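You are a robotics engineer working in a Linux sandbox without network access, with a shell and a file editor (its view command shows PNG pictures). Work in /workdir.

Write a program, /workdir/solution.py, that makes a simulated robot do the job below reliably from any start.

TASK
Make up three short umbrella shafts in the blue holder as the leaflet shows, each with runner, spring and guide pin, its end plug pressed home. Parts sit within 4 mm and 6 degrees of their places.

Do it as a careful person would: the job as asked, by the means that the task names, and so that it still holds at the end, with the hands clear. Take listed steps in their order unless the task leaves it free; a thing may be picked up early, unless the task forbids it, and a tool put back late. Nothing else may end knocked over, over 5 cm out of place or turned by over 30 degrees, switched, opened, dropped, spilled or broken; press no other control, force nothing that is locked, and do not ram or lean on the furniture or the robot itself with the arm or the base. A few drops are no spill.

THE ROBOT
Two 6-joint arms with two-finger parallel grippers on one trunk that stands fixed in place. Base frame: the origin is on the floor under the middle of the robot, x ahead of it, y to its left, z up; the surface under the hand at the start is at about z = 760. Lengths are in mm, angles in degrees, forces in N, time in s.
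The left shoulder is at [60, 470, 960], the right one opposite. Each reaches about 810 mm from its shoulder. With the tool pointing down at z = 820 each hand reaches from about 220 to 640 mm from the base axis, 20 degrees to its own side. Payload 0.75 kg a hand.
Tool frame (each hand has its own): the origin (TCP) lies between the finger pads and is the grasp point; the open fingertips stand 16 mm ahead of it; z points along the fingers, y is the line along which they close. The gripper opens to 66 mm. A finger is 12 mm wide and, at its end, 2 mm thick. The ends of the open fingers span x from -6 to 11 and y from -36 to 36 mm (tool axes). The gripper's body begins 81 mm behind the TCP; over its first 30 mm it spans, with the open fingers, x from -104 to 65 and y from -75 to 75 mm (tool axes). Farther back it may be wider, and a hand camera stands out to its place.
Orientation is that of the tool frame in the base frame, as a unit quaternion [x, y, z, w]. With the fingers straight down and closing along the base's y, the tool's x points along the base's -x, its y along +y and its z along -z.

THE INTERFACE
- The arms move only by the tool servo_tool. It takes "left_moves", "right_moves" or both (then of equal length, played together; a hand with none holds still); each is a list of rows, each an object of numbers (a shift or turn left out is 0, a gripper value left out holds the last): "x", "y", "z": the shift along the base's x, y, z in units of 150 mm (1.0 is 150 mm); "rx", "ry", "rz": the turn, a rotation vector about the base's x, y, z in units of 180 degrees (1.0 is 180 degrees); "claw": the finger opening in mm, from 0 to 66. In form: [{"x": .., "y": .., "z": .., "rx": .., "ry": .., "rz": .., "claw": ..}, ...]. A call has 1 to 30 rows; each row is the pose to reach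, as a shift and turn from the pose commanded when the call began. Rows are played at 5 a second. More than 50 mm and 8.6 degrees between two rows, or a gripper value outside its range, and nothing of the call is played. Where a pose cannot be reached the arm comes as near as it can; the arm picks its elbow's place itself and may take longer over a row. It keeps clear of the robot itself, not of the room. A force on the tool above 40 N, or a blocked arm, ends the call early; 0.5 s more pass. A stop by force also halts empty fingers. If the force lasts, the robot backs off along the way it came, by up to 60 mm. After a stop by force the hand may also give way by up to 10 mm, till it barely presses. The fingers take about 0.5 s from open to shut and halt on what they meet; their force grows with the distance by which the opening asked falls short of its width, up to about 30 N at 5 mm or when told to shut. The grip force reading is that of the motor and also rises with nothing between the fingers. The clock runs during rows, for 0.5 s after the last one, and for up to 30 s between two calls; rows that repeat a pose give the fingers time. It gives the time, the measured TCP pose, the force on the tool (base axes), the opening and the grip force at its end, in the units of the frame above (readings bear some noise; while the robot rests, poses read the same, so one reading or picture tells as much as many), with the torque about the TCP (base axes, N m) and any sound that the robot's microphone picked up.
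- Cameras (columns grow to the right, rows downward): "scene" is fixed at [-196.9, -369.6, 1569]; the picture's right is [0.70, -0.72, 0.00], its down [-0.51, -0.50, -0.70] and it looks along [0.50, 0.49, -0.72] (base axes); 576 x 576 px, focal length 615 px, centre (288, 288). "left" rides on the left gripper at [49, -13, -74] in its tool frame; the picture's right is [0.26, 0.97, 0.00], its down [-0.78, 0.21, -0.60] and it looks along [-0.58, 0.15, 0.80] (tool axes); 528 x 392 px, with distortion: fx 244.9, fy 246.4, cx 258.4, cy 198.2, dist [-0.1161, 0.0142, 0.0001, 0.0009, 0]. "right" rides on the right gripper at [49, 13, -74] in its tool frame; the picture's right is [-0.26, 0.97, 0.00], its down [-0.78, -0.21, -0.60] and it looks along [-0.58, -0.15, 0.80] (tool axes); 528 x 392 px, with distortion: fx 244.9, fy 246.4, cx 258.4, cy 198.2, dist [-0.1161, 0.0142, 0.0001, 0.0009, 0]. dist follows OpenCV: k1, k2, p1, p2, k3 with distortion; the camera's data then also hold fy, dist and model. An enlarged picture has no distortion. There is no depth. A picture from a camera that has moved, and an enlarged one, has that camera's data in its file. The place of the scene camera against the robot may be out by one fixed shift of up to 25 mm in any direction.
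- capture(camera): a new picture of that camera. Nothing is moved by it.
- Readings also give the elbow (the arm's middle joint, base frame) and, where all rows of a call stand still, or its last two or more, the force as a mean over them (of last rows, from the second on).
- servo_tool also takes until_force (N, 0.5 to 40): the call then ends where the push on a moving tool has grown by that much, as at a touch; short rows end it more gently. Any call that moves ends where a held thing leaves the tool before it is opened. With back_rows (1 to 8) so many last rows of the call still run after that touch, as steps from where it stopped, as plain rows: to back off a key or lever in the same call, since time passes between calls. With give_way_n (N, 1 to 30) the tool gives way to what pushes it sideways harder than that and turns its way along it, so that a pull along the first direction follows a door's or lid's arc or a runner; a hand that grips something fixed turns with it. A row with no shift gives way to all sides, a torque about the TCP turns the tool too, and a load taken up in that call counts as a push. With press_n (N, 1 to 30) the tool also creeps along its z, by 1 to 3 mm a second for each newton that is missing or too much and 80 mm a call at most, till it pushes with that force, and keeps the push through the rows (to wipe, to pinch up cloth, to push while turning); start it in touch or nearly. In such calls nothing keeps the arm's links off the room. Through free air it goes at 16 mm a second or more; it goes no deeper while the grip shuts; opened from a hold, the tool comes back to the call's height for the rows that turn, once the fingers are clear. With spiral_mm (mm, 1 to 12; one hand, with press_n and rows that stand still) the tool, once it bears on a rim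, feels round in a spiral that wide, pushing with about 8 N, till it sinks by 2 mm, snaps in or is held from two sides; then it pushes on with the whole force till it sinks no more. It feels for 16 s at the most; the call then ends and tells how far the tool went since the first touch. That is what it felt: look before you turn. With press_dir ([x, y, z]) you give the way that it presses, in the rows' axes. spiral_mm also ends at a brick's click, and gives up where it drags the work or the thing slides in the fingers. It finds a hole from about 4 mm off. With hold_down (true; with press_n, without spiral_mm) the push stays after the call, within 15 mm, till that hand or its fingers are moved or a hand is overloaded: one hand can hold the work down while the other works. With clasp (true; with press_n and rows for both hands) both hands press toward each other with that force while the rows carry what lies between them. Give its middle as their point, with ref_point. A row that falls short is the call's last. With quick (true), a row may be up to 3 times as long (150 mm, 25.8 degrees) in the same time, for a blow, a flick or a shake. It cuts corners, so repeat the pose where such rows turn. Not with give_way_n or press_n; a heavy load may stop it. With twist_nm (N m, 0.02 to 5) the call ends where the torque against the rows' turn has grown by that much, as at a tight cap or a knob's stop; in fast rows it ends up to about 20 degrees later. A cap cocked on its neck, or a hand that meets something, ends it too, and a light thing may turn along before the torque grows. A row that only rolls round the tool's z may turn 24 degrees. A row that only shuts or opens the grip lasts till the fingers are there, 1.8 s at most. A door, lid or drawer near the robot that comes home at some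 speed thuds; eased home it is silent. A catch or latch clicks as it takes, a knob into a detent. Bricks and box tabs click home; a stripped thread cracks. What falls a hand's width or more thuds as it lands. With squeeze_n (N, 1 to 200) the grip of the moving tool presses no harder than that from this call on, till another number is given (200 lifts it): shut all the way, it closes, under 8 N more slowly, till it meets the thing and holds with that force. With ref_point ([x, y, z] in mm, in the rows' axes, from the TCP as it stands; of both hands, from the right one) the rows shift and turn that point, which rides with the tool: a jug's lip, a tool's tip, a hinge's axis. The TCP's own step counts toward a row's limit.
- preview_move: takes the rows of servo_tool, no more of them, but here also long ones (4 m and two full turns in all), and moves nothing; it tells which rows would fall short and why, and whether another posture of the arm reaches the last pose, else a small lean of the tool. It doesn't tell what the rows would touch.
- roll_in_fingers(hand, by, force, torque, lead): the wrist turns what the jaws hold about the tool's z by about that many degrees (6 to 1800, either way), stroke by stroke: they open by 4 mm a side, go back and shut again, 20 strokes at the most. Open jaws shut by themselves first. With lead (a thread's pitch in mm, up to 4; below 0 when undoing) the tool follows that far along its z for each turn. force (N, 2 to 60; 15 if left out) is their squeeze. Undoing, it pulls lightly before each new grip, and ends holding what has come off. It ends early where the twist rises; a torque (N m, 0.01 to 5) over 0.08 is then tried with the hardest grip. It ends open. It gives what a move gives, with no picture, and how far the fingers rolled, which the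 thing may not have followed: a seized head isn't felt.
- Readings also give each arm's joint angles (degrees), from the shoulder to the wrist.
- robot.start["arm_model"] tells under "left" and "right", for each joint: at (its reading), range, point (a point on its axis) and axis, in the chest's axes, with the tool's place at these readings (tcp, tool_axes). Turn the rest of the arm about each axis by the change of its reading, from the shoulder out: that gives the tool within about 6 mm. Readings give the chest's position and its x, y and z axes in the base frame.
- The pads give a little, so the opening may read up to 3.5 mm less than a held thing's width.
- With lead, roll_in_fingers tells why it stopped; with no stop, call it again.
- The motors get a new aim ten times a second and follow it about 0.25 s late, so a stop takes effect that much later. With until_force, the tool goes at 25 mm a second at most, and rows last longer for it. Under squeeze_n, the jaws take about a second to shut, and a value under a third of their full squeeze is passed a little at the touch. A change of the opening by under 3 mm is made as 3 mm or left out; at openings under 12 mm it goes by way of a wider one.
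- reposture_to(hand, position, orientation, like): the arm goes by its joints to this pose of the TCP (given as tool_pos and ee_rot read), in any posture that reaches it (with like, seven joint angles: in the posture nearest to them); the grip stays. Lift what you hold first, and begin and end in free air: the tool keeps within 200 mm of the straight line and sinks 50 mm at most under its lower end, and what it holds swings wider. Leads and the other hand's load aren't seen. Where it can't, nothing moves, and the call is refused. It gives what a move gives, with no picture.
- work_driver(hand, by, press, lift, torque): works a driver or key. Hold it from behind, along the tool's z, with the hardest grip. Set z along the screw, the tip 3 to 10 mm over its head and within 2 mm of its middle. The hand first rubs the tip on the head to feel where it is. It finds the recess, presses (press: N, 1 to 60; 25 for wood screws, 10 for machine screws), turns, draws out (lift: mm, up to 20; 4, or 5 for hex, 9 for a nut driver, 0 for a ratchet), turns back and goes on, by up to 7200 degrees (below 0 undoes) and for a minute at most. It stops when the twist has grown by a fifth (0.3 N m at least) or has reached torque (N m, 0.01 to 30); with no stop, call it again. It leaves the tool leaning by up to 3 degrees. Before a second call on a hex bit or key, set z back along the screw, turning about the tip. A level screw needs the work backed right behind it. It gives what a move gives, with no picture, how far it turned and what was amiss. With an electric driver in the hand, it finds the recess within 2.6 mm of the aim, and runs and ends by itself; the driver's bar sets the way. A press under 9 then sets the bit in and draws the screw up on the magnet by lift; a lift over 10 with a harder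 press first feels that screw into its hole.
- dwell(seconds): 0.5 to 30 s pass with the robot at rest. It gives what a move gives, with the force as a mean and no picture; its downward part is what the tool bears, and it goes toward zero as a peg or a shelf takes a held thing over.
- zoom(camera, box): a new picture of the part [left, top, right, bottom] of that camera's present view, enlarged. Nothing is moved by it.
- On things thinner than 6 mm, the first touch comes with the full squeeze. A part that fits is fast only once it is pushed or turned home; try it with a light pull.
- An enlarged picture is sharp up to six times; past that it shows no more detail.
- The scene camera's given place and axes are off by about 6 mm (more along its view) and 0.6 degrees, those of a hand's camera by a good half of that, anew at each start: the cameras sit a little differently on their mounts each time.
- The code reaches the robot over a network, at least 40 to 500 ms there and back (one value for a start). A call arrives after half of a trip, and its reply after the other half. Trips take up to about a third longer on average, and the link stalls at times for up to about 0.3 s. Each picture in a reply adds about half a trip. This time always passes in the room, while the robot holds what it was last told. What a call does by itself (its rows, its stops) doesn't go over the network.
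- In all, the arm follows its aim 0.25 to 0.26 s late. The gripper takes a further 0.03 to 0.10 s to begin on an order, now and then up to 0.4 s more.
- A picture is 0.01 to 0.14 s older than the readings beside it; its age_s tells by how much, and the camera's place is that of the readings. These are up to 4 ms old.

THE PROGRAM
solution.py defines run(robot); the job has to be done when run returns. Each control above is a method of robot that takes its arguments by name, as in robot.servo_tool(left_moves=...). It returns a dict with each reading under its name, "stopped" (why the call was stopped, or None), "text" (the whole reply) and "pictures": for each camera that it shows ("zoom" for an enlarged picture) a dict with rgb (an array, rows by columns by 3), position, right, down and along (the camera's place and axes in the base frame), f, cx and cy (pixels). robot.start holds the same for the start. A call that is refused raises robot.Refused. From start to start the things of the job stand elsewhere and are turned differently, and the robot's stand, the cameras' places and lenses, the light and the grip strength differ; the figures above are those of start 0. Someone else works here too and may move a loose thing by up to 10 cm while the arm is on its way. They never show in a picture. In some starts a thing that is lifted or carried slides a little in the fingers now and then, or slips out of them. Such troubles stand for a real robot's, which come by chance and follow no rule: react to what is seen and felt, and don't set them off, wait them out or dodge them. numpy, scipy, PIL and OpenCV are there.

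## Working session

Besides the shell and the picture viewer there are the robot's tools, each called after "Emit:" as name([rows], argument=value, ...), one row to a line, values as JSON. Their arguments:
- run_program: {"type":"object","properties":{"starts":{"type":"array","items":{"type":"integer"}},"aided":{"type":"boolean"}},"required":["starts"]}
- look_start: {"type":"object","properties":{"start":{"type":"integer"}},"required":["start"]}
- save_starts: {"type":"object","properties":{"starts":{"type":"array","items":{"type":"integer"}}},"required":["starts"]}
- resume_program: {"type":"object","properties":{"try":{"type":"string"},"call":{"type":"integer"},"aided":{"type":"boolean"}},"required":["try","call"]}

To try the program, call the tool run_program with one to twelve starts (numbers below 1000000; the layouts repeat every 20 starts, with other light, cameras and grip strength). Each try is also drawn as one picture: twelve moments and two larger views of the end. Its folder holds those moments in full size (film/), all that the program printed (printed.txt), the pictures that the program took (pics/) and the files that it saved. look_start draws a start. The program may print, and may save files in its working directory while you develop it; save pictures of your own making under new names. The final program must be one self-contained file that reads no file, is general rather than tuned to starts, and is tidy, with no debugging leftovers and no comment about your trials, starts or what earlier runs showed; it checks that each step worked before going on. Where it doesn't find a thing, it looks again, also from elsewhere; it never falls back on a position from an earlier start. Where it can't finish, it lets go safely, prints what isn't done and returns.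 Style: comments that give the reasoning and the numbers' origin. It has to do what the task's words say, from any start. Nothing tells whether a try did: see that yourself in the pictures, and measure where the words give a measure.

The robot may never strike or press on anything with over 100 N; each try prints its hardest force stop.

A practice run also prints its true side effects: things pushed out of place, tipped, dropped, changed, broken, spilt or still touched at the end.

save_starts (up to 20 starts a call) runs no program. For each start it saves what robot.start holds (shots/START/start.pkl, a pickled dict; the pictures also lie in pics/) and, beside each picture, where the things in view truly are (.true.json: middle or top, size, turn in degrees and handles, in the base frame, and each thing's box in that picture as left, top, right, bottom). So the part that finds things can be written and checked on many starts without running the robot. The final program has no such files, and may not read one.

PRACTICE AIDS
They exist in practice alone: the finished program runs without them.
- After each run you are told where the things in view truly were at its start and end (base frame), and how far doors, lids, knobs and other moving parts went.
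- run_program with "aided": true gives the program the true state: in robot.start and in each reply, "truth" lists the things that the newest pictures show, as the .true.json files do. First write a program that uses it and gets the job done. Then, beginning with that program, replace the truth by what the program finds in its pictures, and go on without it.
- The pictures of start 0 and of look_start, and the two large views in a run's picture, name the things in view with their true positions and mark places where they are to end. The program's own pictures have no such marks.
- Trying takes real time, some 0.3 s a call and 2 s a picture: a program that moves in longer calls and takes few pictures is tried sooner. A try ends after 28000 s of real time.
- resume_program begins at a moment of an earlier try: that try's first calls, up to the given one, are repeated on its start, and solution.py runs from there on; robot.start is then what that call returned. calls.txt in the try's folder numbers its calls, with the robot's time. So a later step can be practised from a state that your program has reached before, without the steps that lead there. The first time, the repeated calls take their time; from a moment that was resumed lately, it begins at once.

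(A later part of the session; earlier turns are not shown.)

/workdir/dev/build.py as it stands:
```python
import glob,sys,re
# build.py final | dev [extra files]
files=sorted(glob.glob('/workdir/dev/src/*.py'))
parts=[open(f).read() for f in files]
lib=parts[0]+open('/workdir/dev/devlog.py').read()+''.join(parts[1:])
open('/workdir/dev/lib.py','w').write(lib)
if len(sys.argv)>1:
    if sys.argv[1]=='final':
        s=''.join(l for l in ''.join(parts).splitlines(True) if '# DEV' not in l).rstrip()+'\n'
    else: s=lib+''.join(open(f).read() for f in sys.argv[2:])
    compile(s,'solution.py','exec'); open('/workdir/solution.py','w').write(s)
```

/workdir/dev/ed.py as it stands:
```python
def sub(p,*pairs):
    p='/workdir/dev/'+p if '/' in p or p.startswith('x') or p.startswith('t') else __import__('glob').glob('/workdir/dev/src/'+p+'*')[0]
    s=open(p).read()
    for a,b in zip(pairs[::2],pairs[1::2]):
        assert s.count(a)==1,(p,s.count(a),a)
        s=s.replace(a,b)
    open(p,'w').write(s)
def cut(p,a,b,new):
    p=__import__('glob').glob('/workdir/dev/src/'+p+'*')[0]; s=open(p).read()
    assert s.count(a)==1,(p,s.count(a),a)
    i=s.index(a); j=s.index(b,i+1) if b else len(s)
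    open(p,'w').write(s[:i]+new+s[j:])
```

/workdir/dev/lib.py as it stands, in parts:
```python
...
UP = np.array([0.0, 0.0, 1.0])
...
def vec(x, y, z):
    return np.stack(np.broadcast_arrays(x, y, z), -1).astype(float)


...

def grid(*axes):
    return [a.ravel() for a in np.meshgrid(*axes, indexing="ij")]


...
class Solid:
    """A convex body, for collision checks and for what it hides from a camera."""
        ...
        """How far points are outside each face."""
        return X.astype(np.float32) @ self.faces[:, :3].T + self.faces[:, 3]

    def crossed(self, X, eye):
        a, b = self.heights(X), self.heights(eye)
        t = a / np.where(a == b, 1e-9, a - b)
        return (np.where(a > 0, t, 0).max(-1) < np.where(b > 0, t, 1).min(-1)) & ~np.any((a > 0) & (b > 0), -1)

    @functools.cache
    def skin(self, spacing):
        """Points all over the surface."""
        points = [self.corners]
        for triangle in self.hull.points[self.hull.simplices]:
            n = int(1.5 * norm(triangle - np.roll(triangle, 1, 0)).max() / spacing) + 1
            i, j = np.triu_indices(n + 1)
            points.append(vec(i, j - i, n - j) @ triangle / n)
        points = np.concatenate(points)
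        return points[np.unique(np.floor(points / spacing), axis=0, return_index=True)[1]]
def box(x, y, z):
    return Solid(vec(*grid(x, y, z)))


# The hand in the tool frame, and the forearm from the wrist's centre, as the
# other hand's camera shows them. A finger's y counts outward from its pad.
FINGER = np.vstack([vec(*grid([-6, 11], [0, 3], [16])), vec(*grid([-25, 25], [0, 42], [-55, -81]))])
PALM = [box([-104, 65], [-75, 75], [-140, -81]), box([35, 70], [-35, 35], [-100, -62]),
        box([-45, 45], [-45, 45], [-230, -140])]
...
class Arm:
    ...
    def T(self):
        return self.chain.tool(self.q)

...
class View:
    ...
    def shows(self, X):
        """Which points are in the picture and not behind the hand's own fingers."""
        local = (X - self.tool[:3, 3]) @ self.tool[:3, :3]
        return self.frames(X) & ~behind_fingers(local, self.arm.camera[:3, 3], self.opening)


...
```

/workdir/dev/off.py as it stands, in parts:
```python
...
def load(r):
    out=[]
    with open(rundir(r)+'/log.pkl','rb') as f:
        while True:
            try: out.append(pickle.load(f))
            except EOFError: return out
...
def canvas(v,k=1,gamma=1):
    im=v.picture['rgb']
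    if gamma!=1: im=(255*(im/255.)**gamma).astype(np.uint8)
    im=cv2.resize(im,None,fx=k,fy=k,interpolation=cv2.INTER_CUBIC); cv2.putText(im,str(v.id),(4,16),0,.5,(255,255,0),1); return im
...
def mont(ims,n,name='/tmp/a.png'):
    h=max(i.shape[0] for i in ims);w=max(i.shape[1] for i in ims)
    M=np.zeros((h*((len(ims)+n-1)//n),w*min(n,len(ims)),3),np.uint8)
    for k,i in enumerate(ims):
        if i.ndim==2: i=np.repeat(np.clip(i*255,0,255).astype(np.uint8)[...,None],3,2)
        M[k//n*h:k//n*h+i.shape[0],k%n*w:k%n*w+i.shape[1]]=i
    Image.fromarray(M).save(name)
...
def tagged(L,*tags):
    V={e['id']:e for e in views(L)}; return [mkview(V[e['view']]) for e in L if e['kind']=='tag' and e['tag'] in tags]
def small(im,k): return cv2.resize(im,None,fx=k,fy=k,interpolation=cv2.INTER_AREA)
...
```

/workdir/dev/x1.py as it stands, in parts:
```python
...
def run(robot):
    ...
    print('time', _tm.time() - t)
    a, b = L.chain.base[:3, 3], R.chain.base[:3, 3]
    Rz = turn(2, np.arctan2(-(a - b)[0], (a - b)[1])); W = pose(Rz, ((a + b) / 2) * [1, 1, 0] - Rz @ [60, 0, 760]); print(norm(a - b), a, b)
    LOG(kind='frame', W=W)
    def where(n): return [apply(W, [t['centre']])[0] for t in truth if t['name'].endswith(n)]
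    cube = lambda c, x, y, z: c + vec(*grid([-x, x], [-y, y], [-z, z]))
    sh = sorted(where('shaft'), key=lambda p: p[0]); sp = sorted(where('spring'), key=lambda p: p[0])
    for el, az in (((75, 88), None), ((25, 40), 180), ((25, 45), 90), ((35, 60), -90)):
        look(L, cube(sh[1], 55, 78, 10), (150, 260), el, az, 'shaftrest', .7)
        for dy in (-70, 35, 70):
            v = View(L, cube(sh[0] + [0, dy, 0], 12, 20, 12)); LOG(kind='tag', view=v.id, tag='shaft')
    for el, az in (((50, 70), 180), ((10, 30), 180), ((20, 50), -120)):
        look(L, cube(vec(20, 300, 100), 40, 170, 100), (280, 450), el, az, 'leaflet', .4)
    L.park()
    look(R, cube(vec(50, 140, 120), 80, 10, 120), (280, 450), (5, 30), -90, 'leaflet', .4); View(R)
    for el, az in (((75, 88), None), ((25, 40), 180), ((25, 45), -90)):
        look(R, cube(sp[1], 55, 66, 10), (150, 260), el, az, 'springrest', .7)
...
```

View /tmp/a.png

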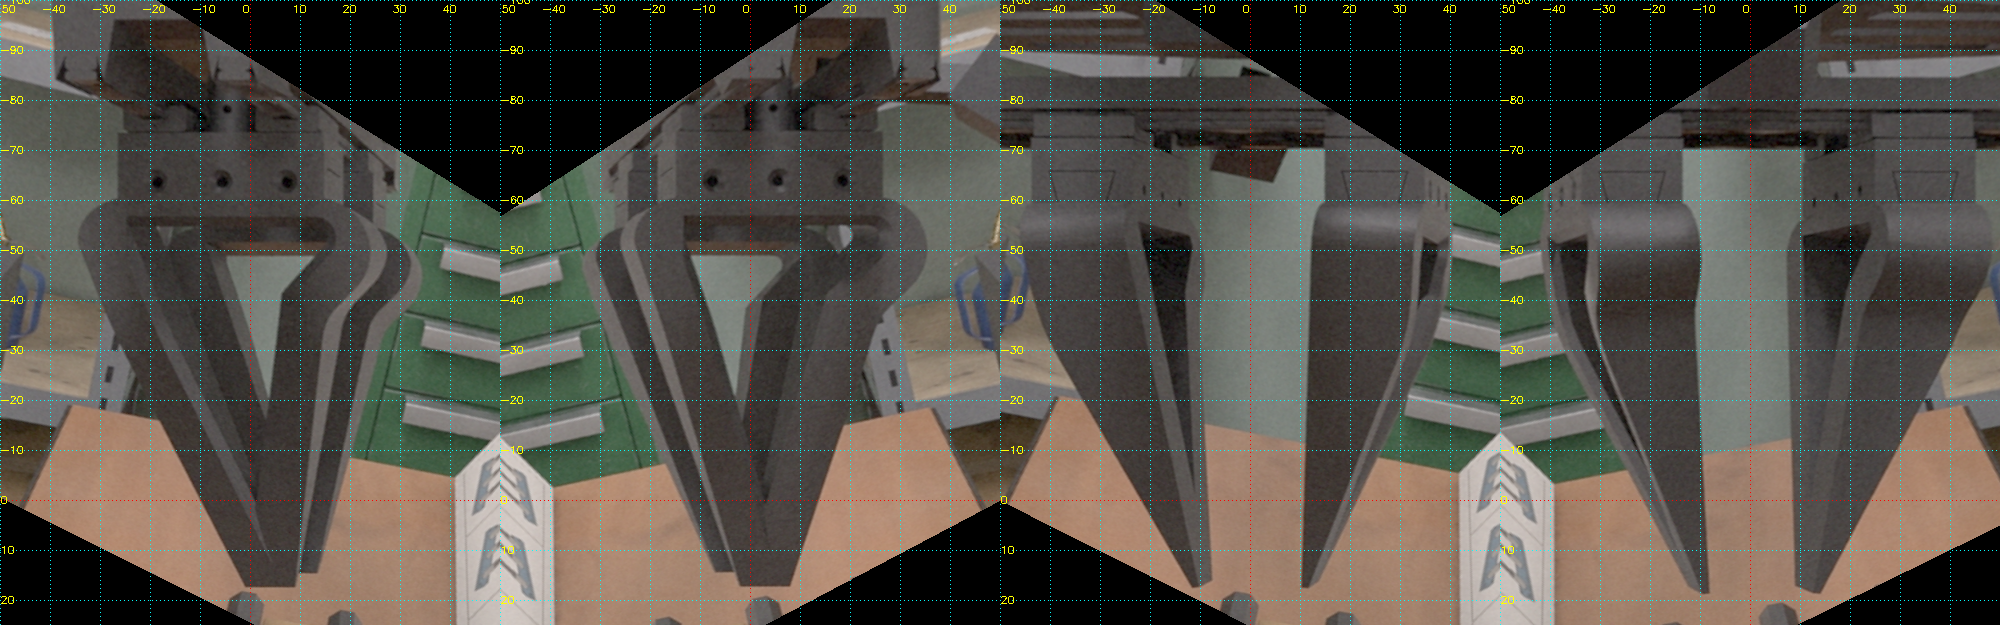

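View /tmp/b.png

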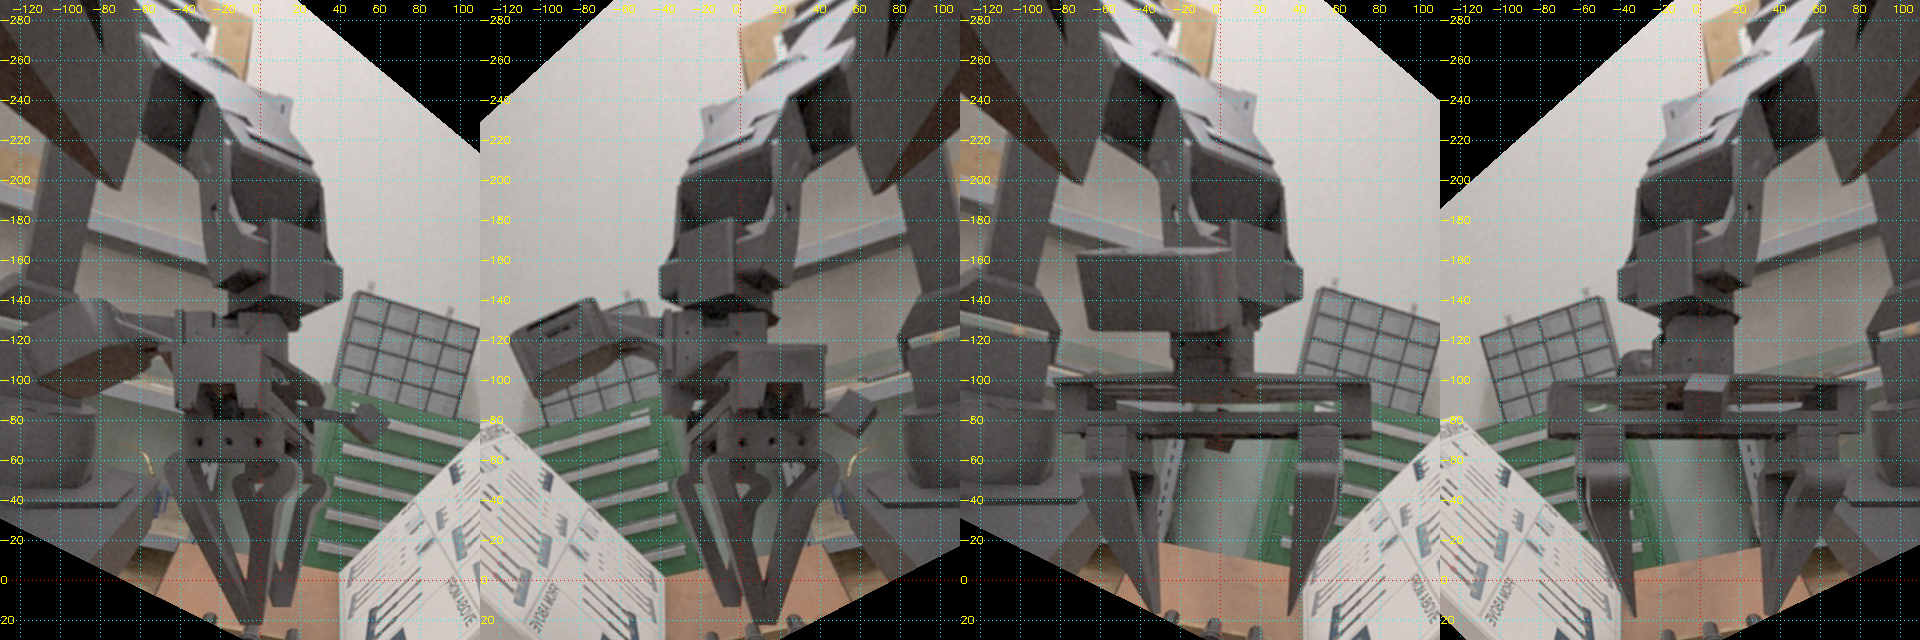

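```bash
cd /workdir/dev; python3 - <<'E'
from ed import *
cut('15','FINGER = ','@functools.cache\ndef fingers','''FINGER = np.vstack([vec(*grid([-1.8, 8.7], [0, 2], [16.5])), vec(*grid([-28, 28], [0, 23], [-44])),
                    vec(*grid([-30, 30], [0, 23], [-52])), vec(*grid([-22, 22], [2, 23], [-74]))])
PALM = [box([-26, 26], [-76, 76], [-102, -70]),                                                # finger rail
        Solid(vec(*grid([0], [-26, 26], [0]))[:, None].repeat(1, 1).reshape(2, 1, 3).__add__(vec([20, 55, 67, 52, 20], 0, [-76, -67, -82, -93, -90])).reshape(-1, 3)),
        ]
''')
cut('15','PALM = [','@functools.cache\ndef fingers','''PALM = [box([-26, 26], [-76, 76], [-102, -70]),                           # the fingers' rail
        prism([20, 55, 67, 52, 20], [-25, 25], [-76, -67, -82, -93, -90]),    # the camera
        prism([-20, -93, -110, -70, -20], [-27, 27], [-115, -93, -124, -142, -138]),    # the bracket opposite
        Solid(np.vstack([circle(44, 8) + z * UP for z in (-102, -225)]))]     # the wrist
FOREARM_BODY = box([-32, 32], [-36, 36], [-320, 25])


''')
sub('15','''# The hand in the tool''','''def prism(x, y, z):
    """An outline in x and z, drawn out along y."""
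    return Solid(np.vstack([vec(x, side, z) for side in y]))


# The hand in the tool''')
sub('10','''def grid(''','''def circle(radius, count):
    a = np.linspace(0, 2 * np.pi, count, endpoint=False)
    return radius * vec(np.cos(a), np.sin(a), 0)


def grid(''')
from off import *
ims=[]
for r in ('6_0','6_2'):
  L=load(r)
  for v in tagged(L,'own')[:6]:
    u=np.stack(np.meshgrid(np.arange(v.size[0]),np.arange(v.size[1])),-1); d=np.dstack([(u-v.centre)/v.f,np.ones(u.shape[:2])])*300
    m=v.shows(d@v.T[:3,:3].T+v.T[:3,3]).astype(np.uint8); im=canvas(v,1,.6); im[cv2.erode(m,np.ones((3,3)))!=m]=(0,255,0); ims.append(im)
mont(ims,4)
L=load('6_0');L2=load('6_2')
mont([canvas(v,1,.6) for v in tagged(L,'shaftrest','shaft')],4,'/tmp/b.png')
E
```

```text
(no output)
```

View /tmp/a.png

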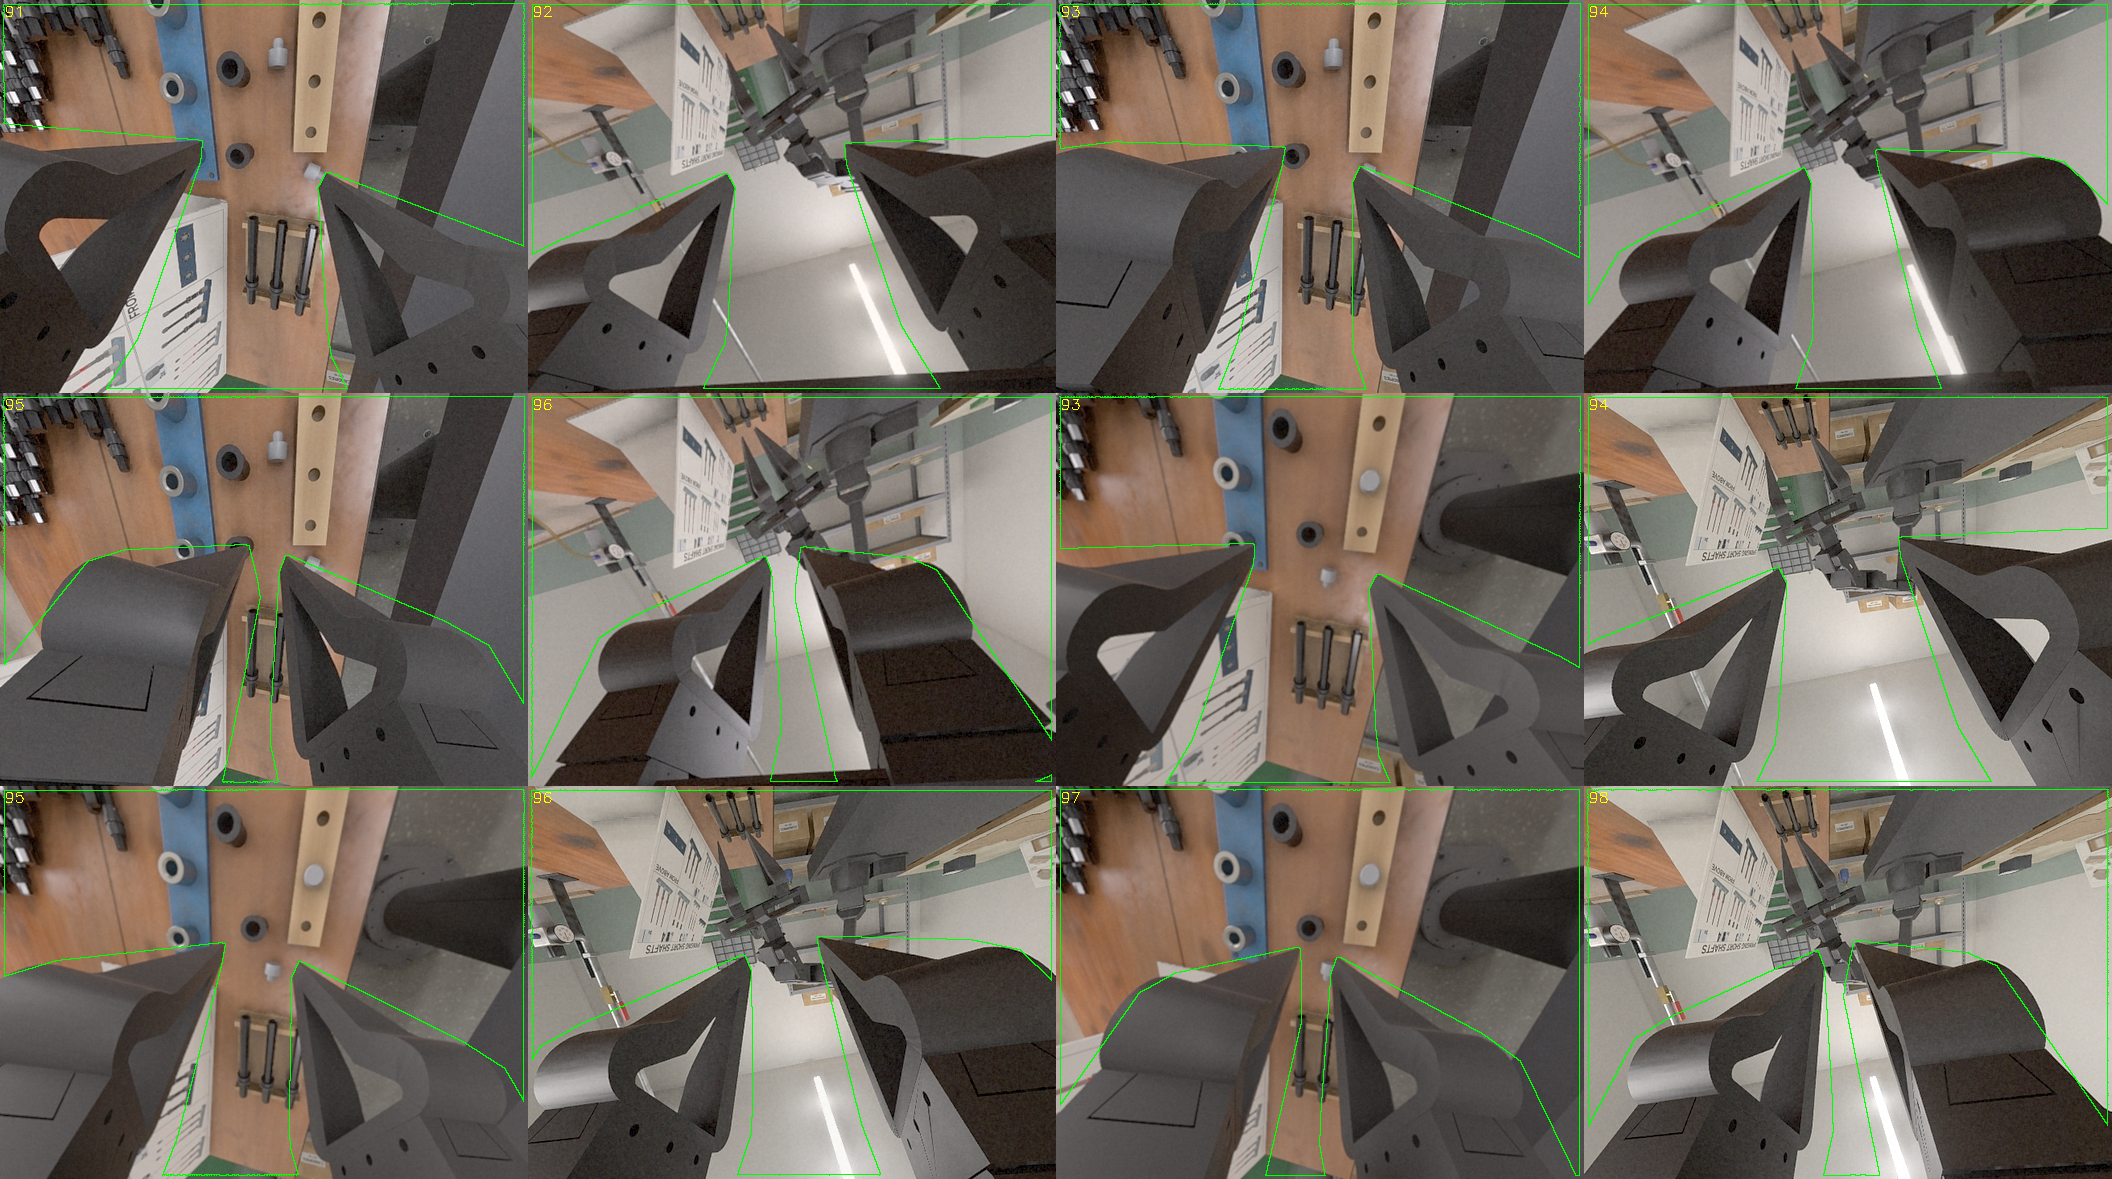

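View /tmp/b.png

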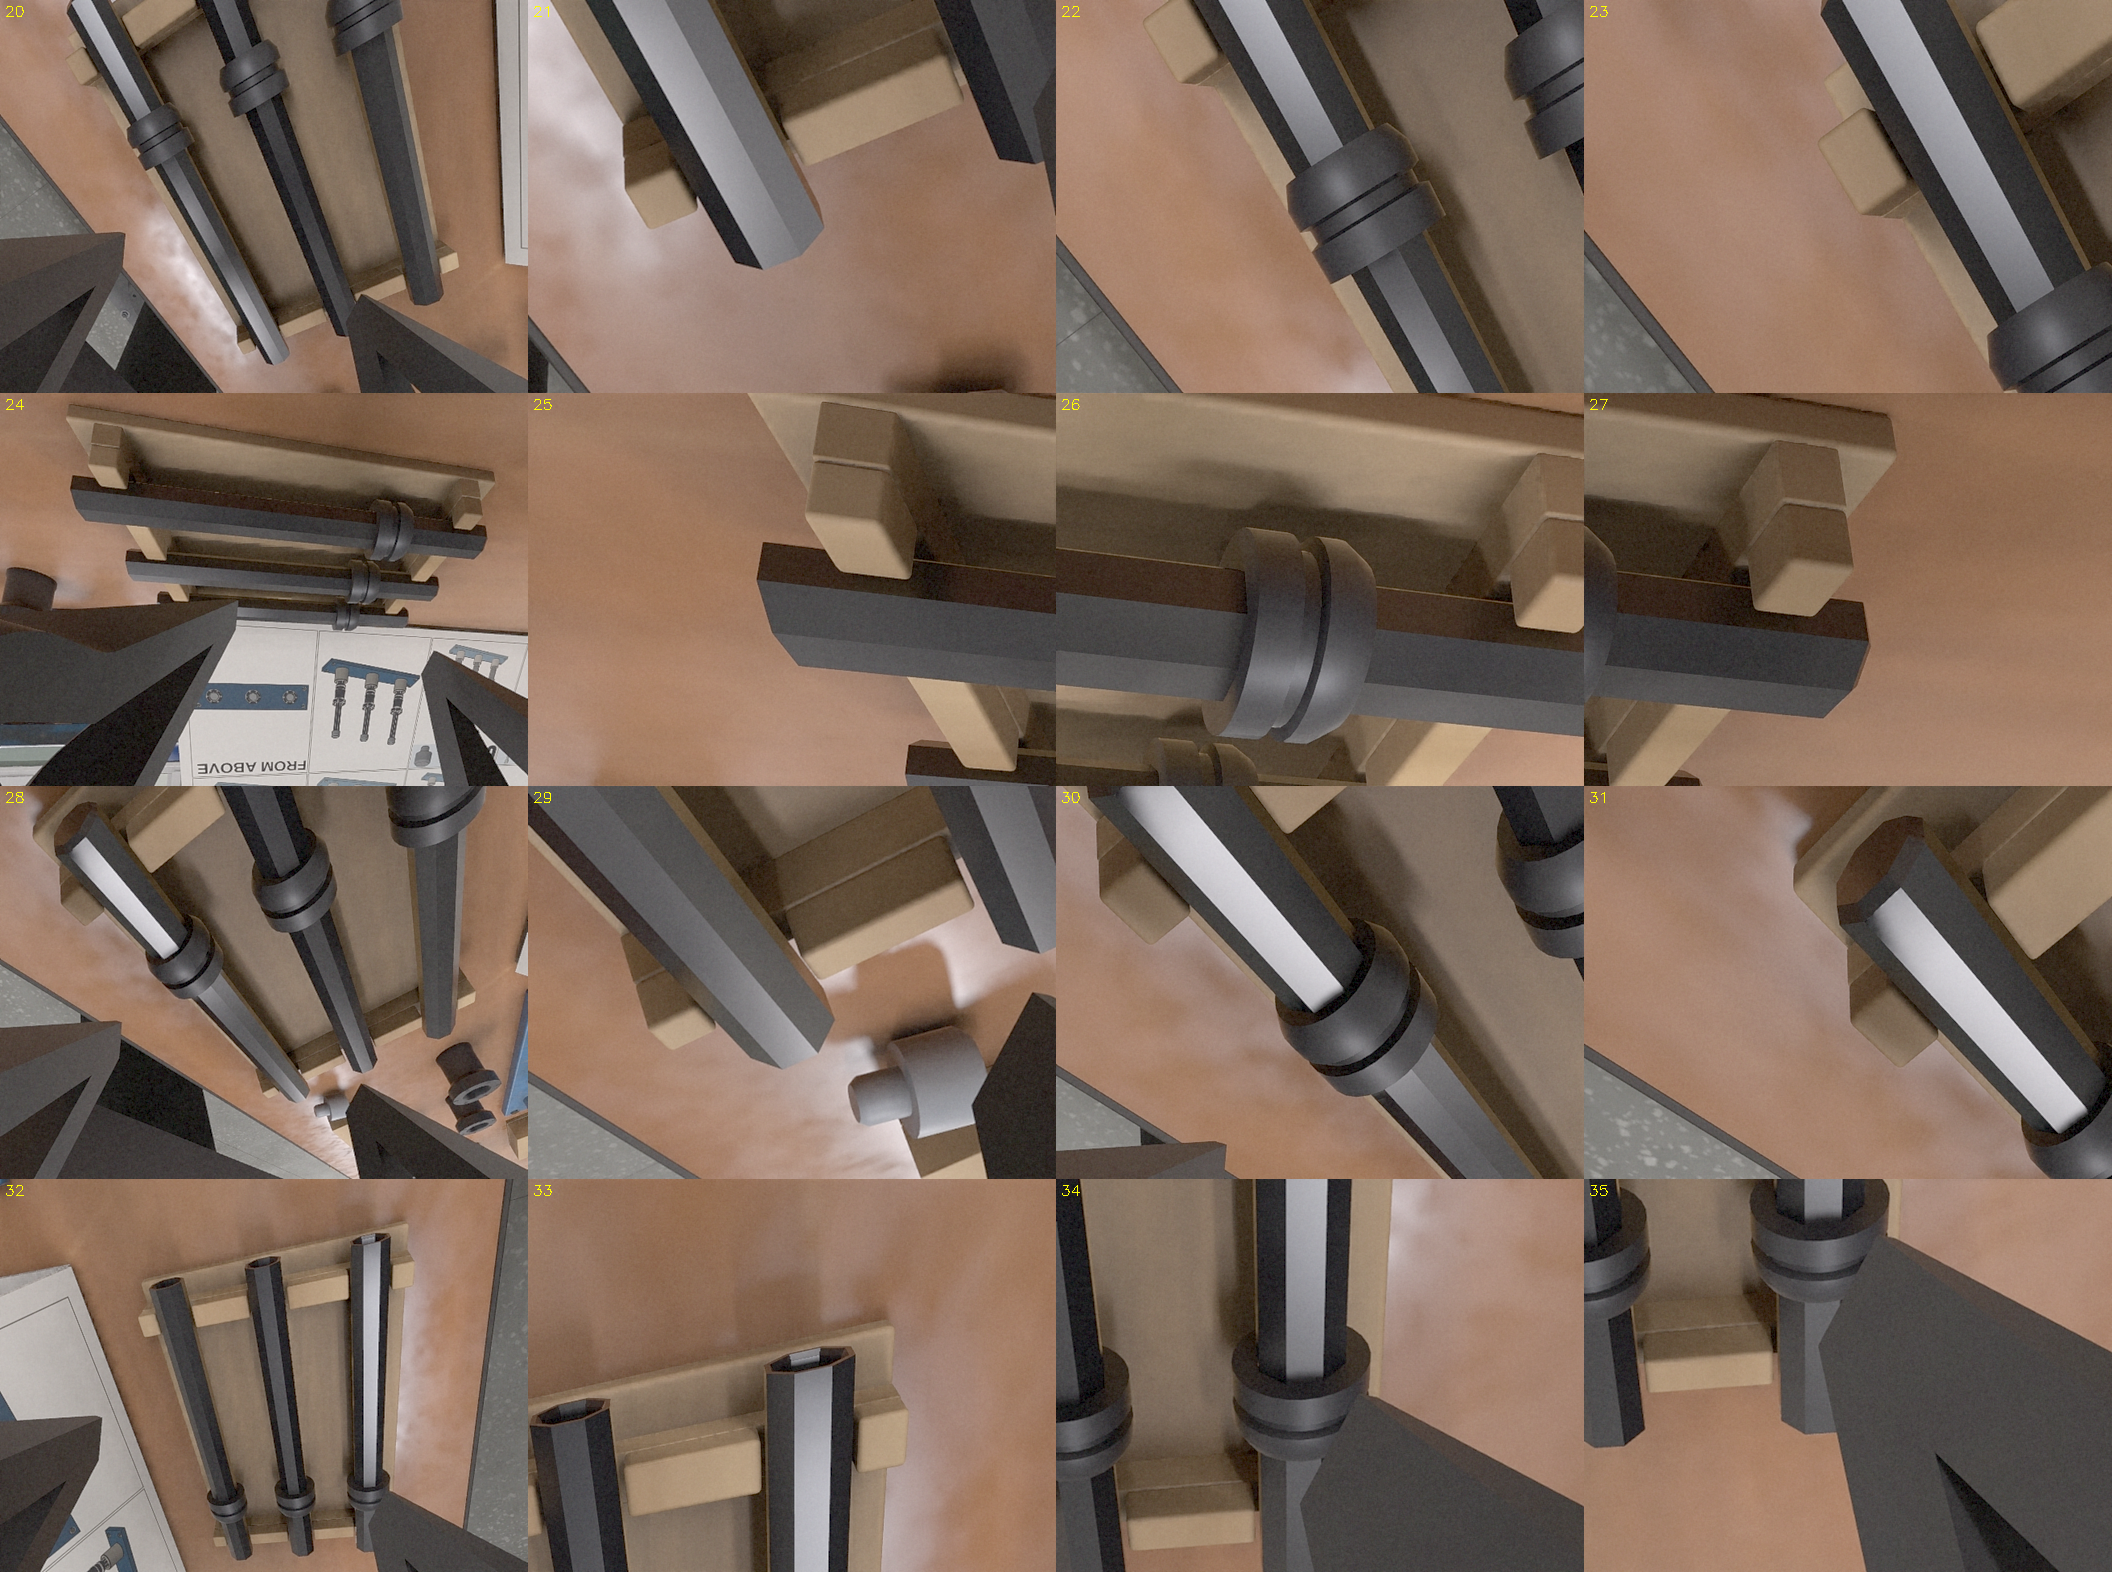

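```bash
cd /workdir/dev; python3 - <<'E'
from off import *
L=load('6_0');L2=load('6_2')
mont([canvas(v,1,.7) for v in tagged(L,'springrest','spring','pinblock','pin')],4)
mont([small(canvas(v,1,.55),.75) for v in tagged(L2,'runner','plug')+tagged(L,'leaflet')+tagged(L2,'leaflet')],5,'/tmp/b.png')
E
```

```text
(no output)
```

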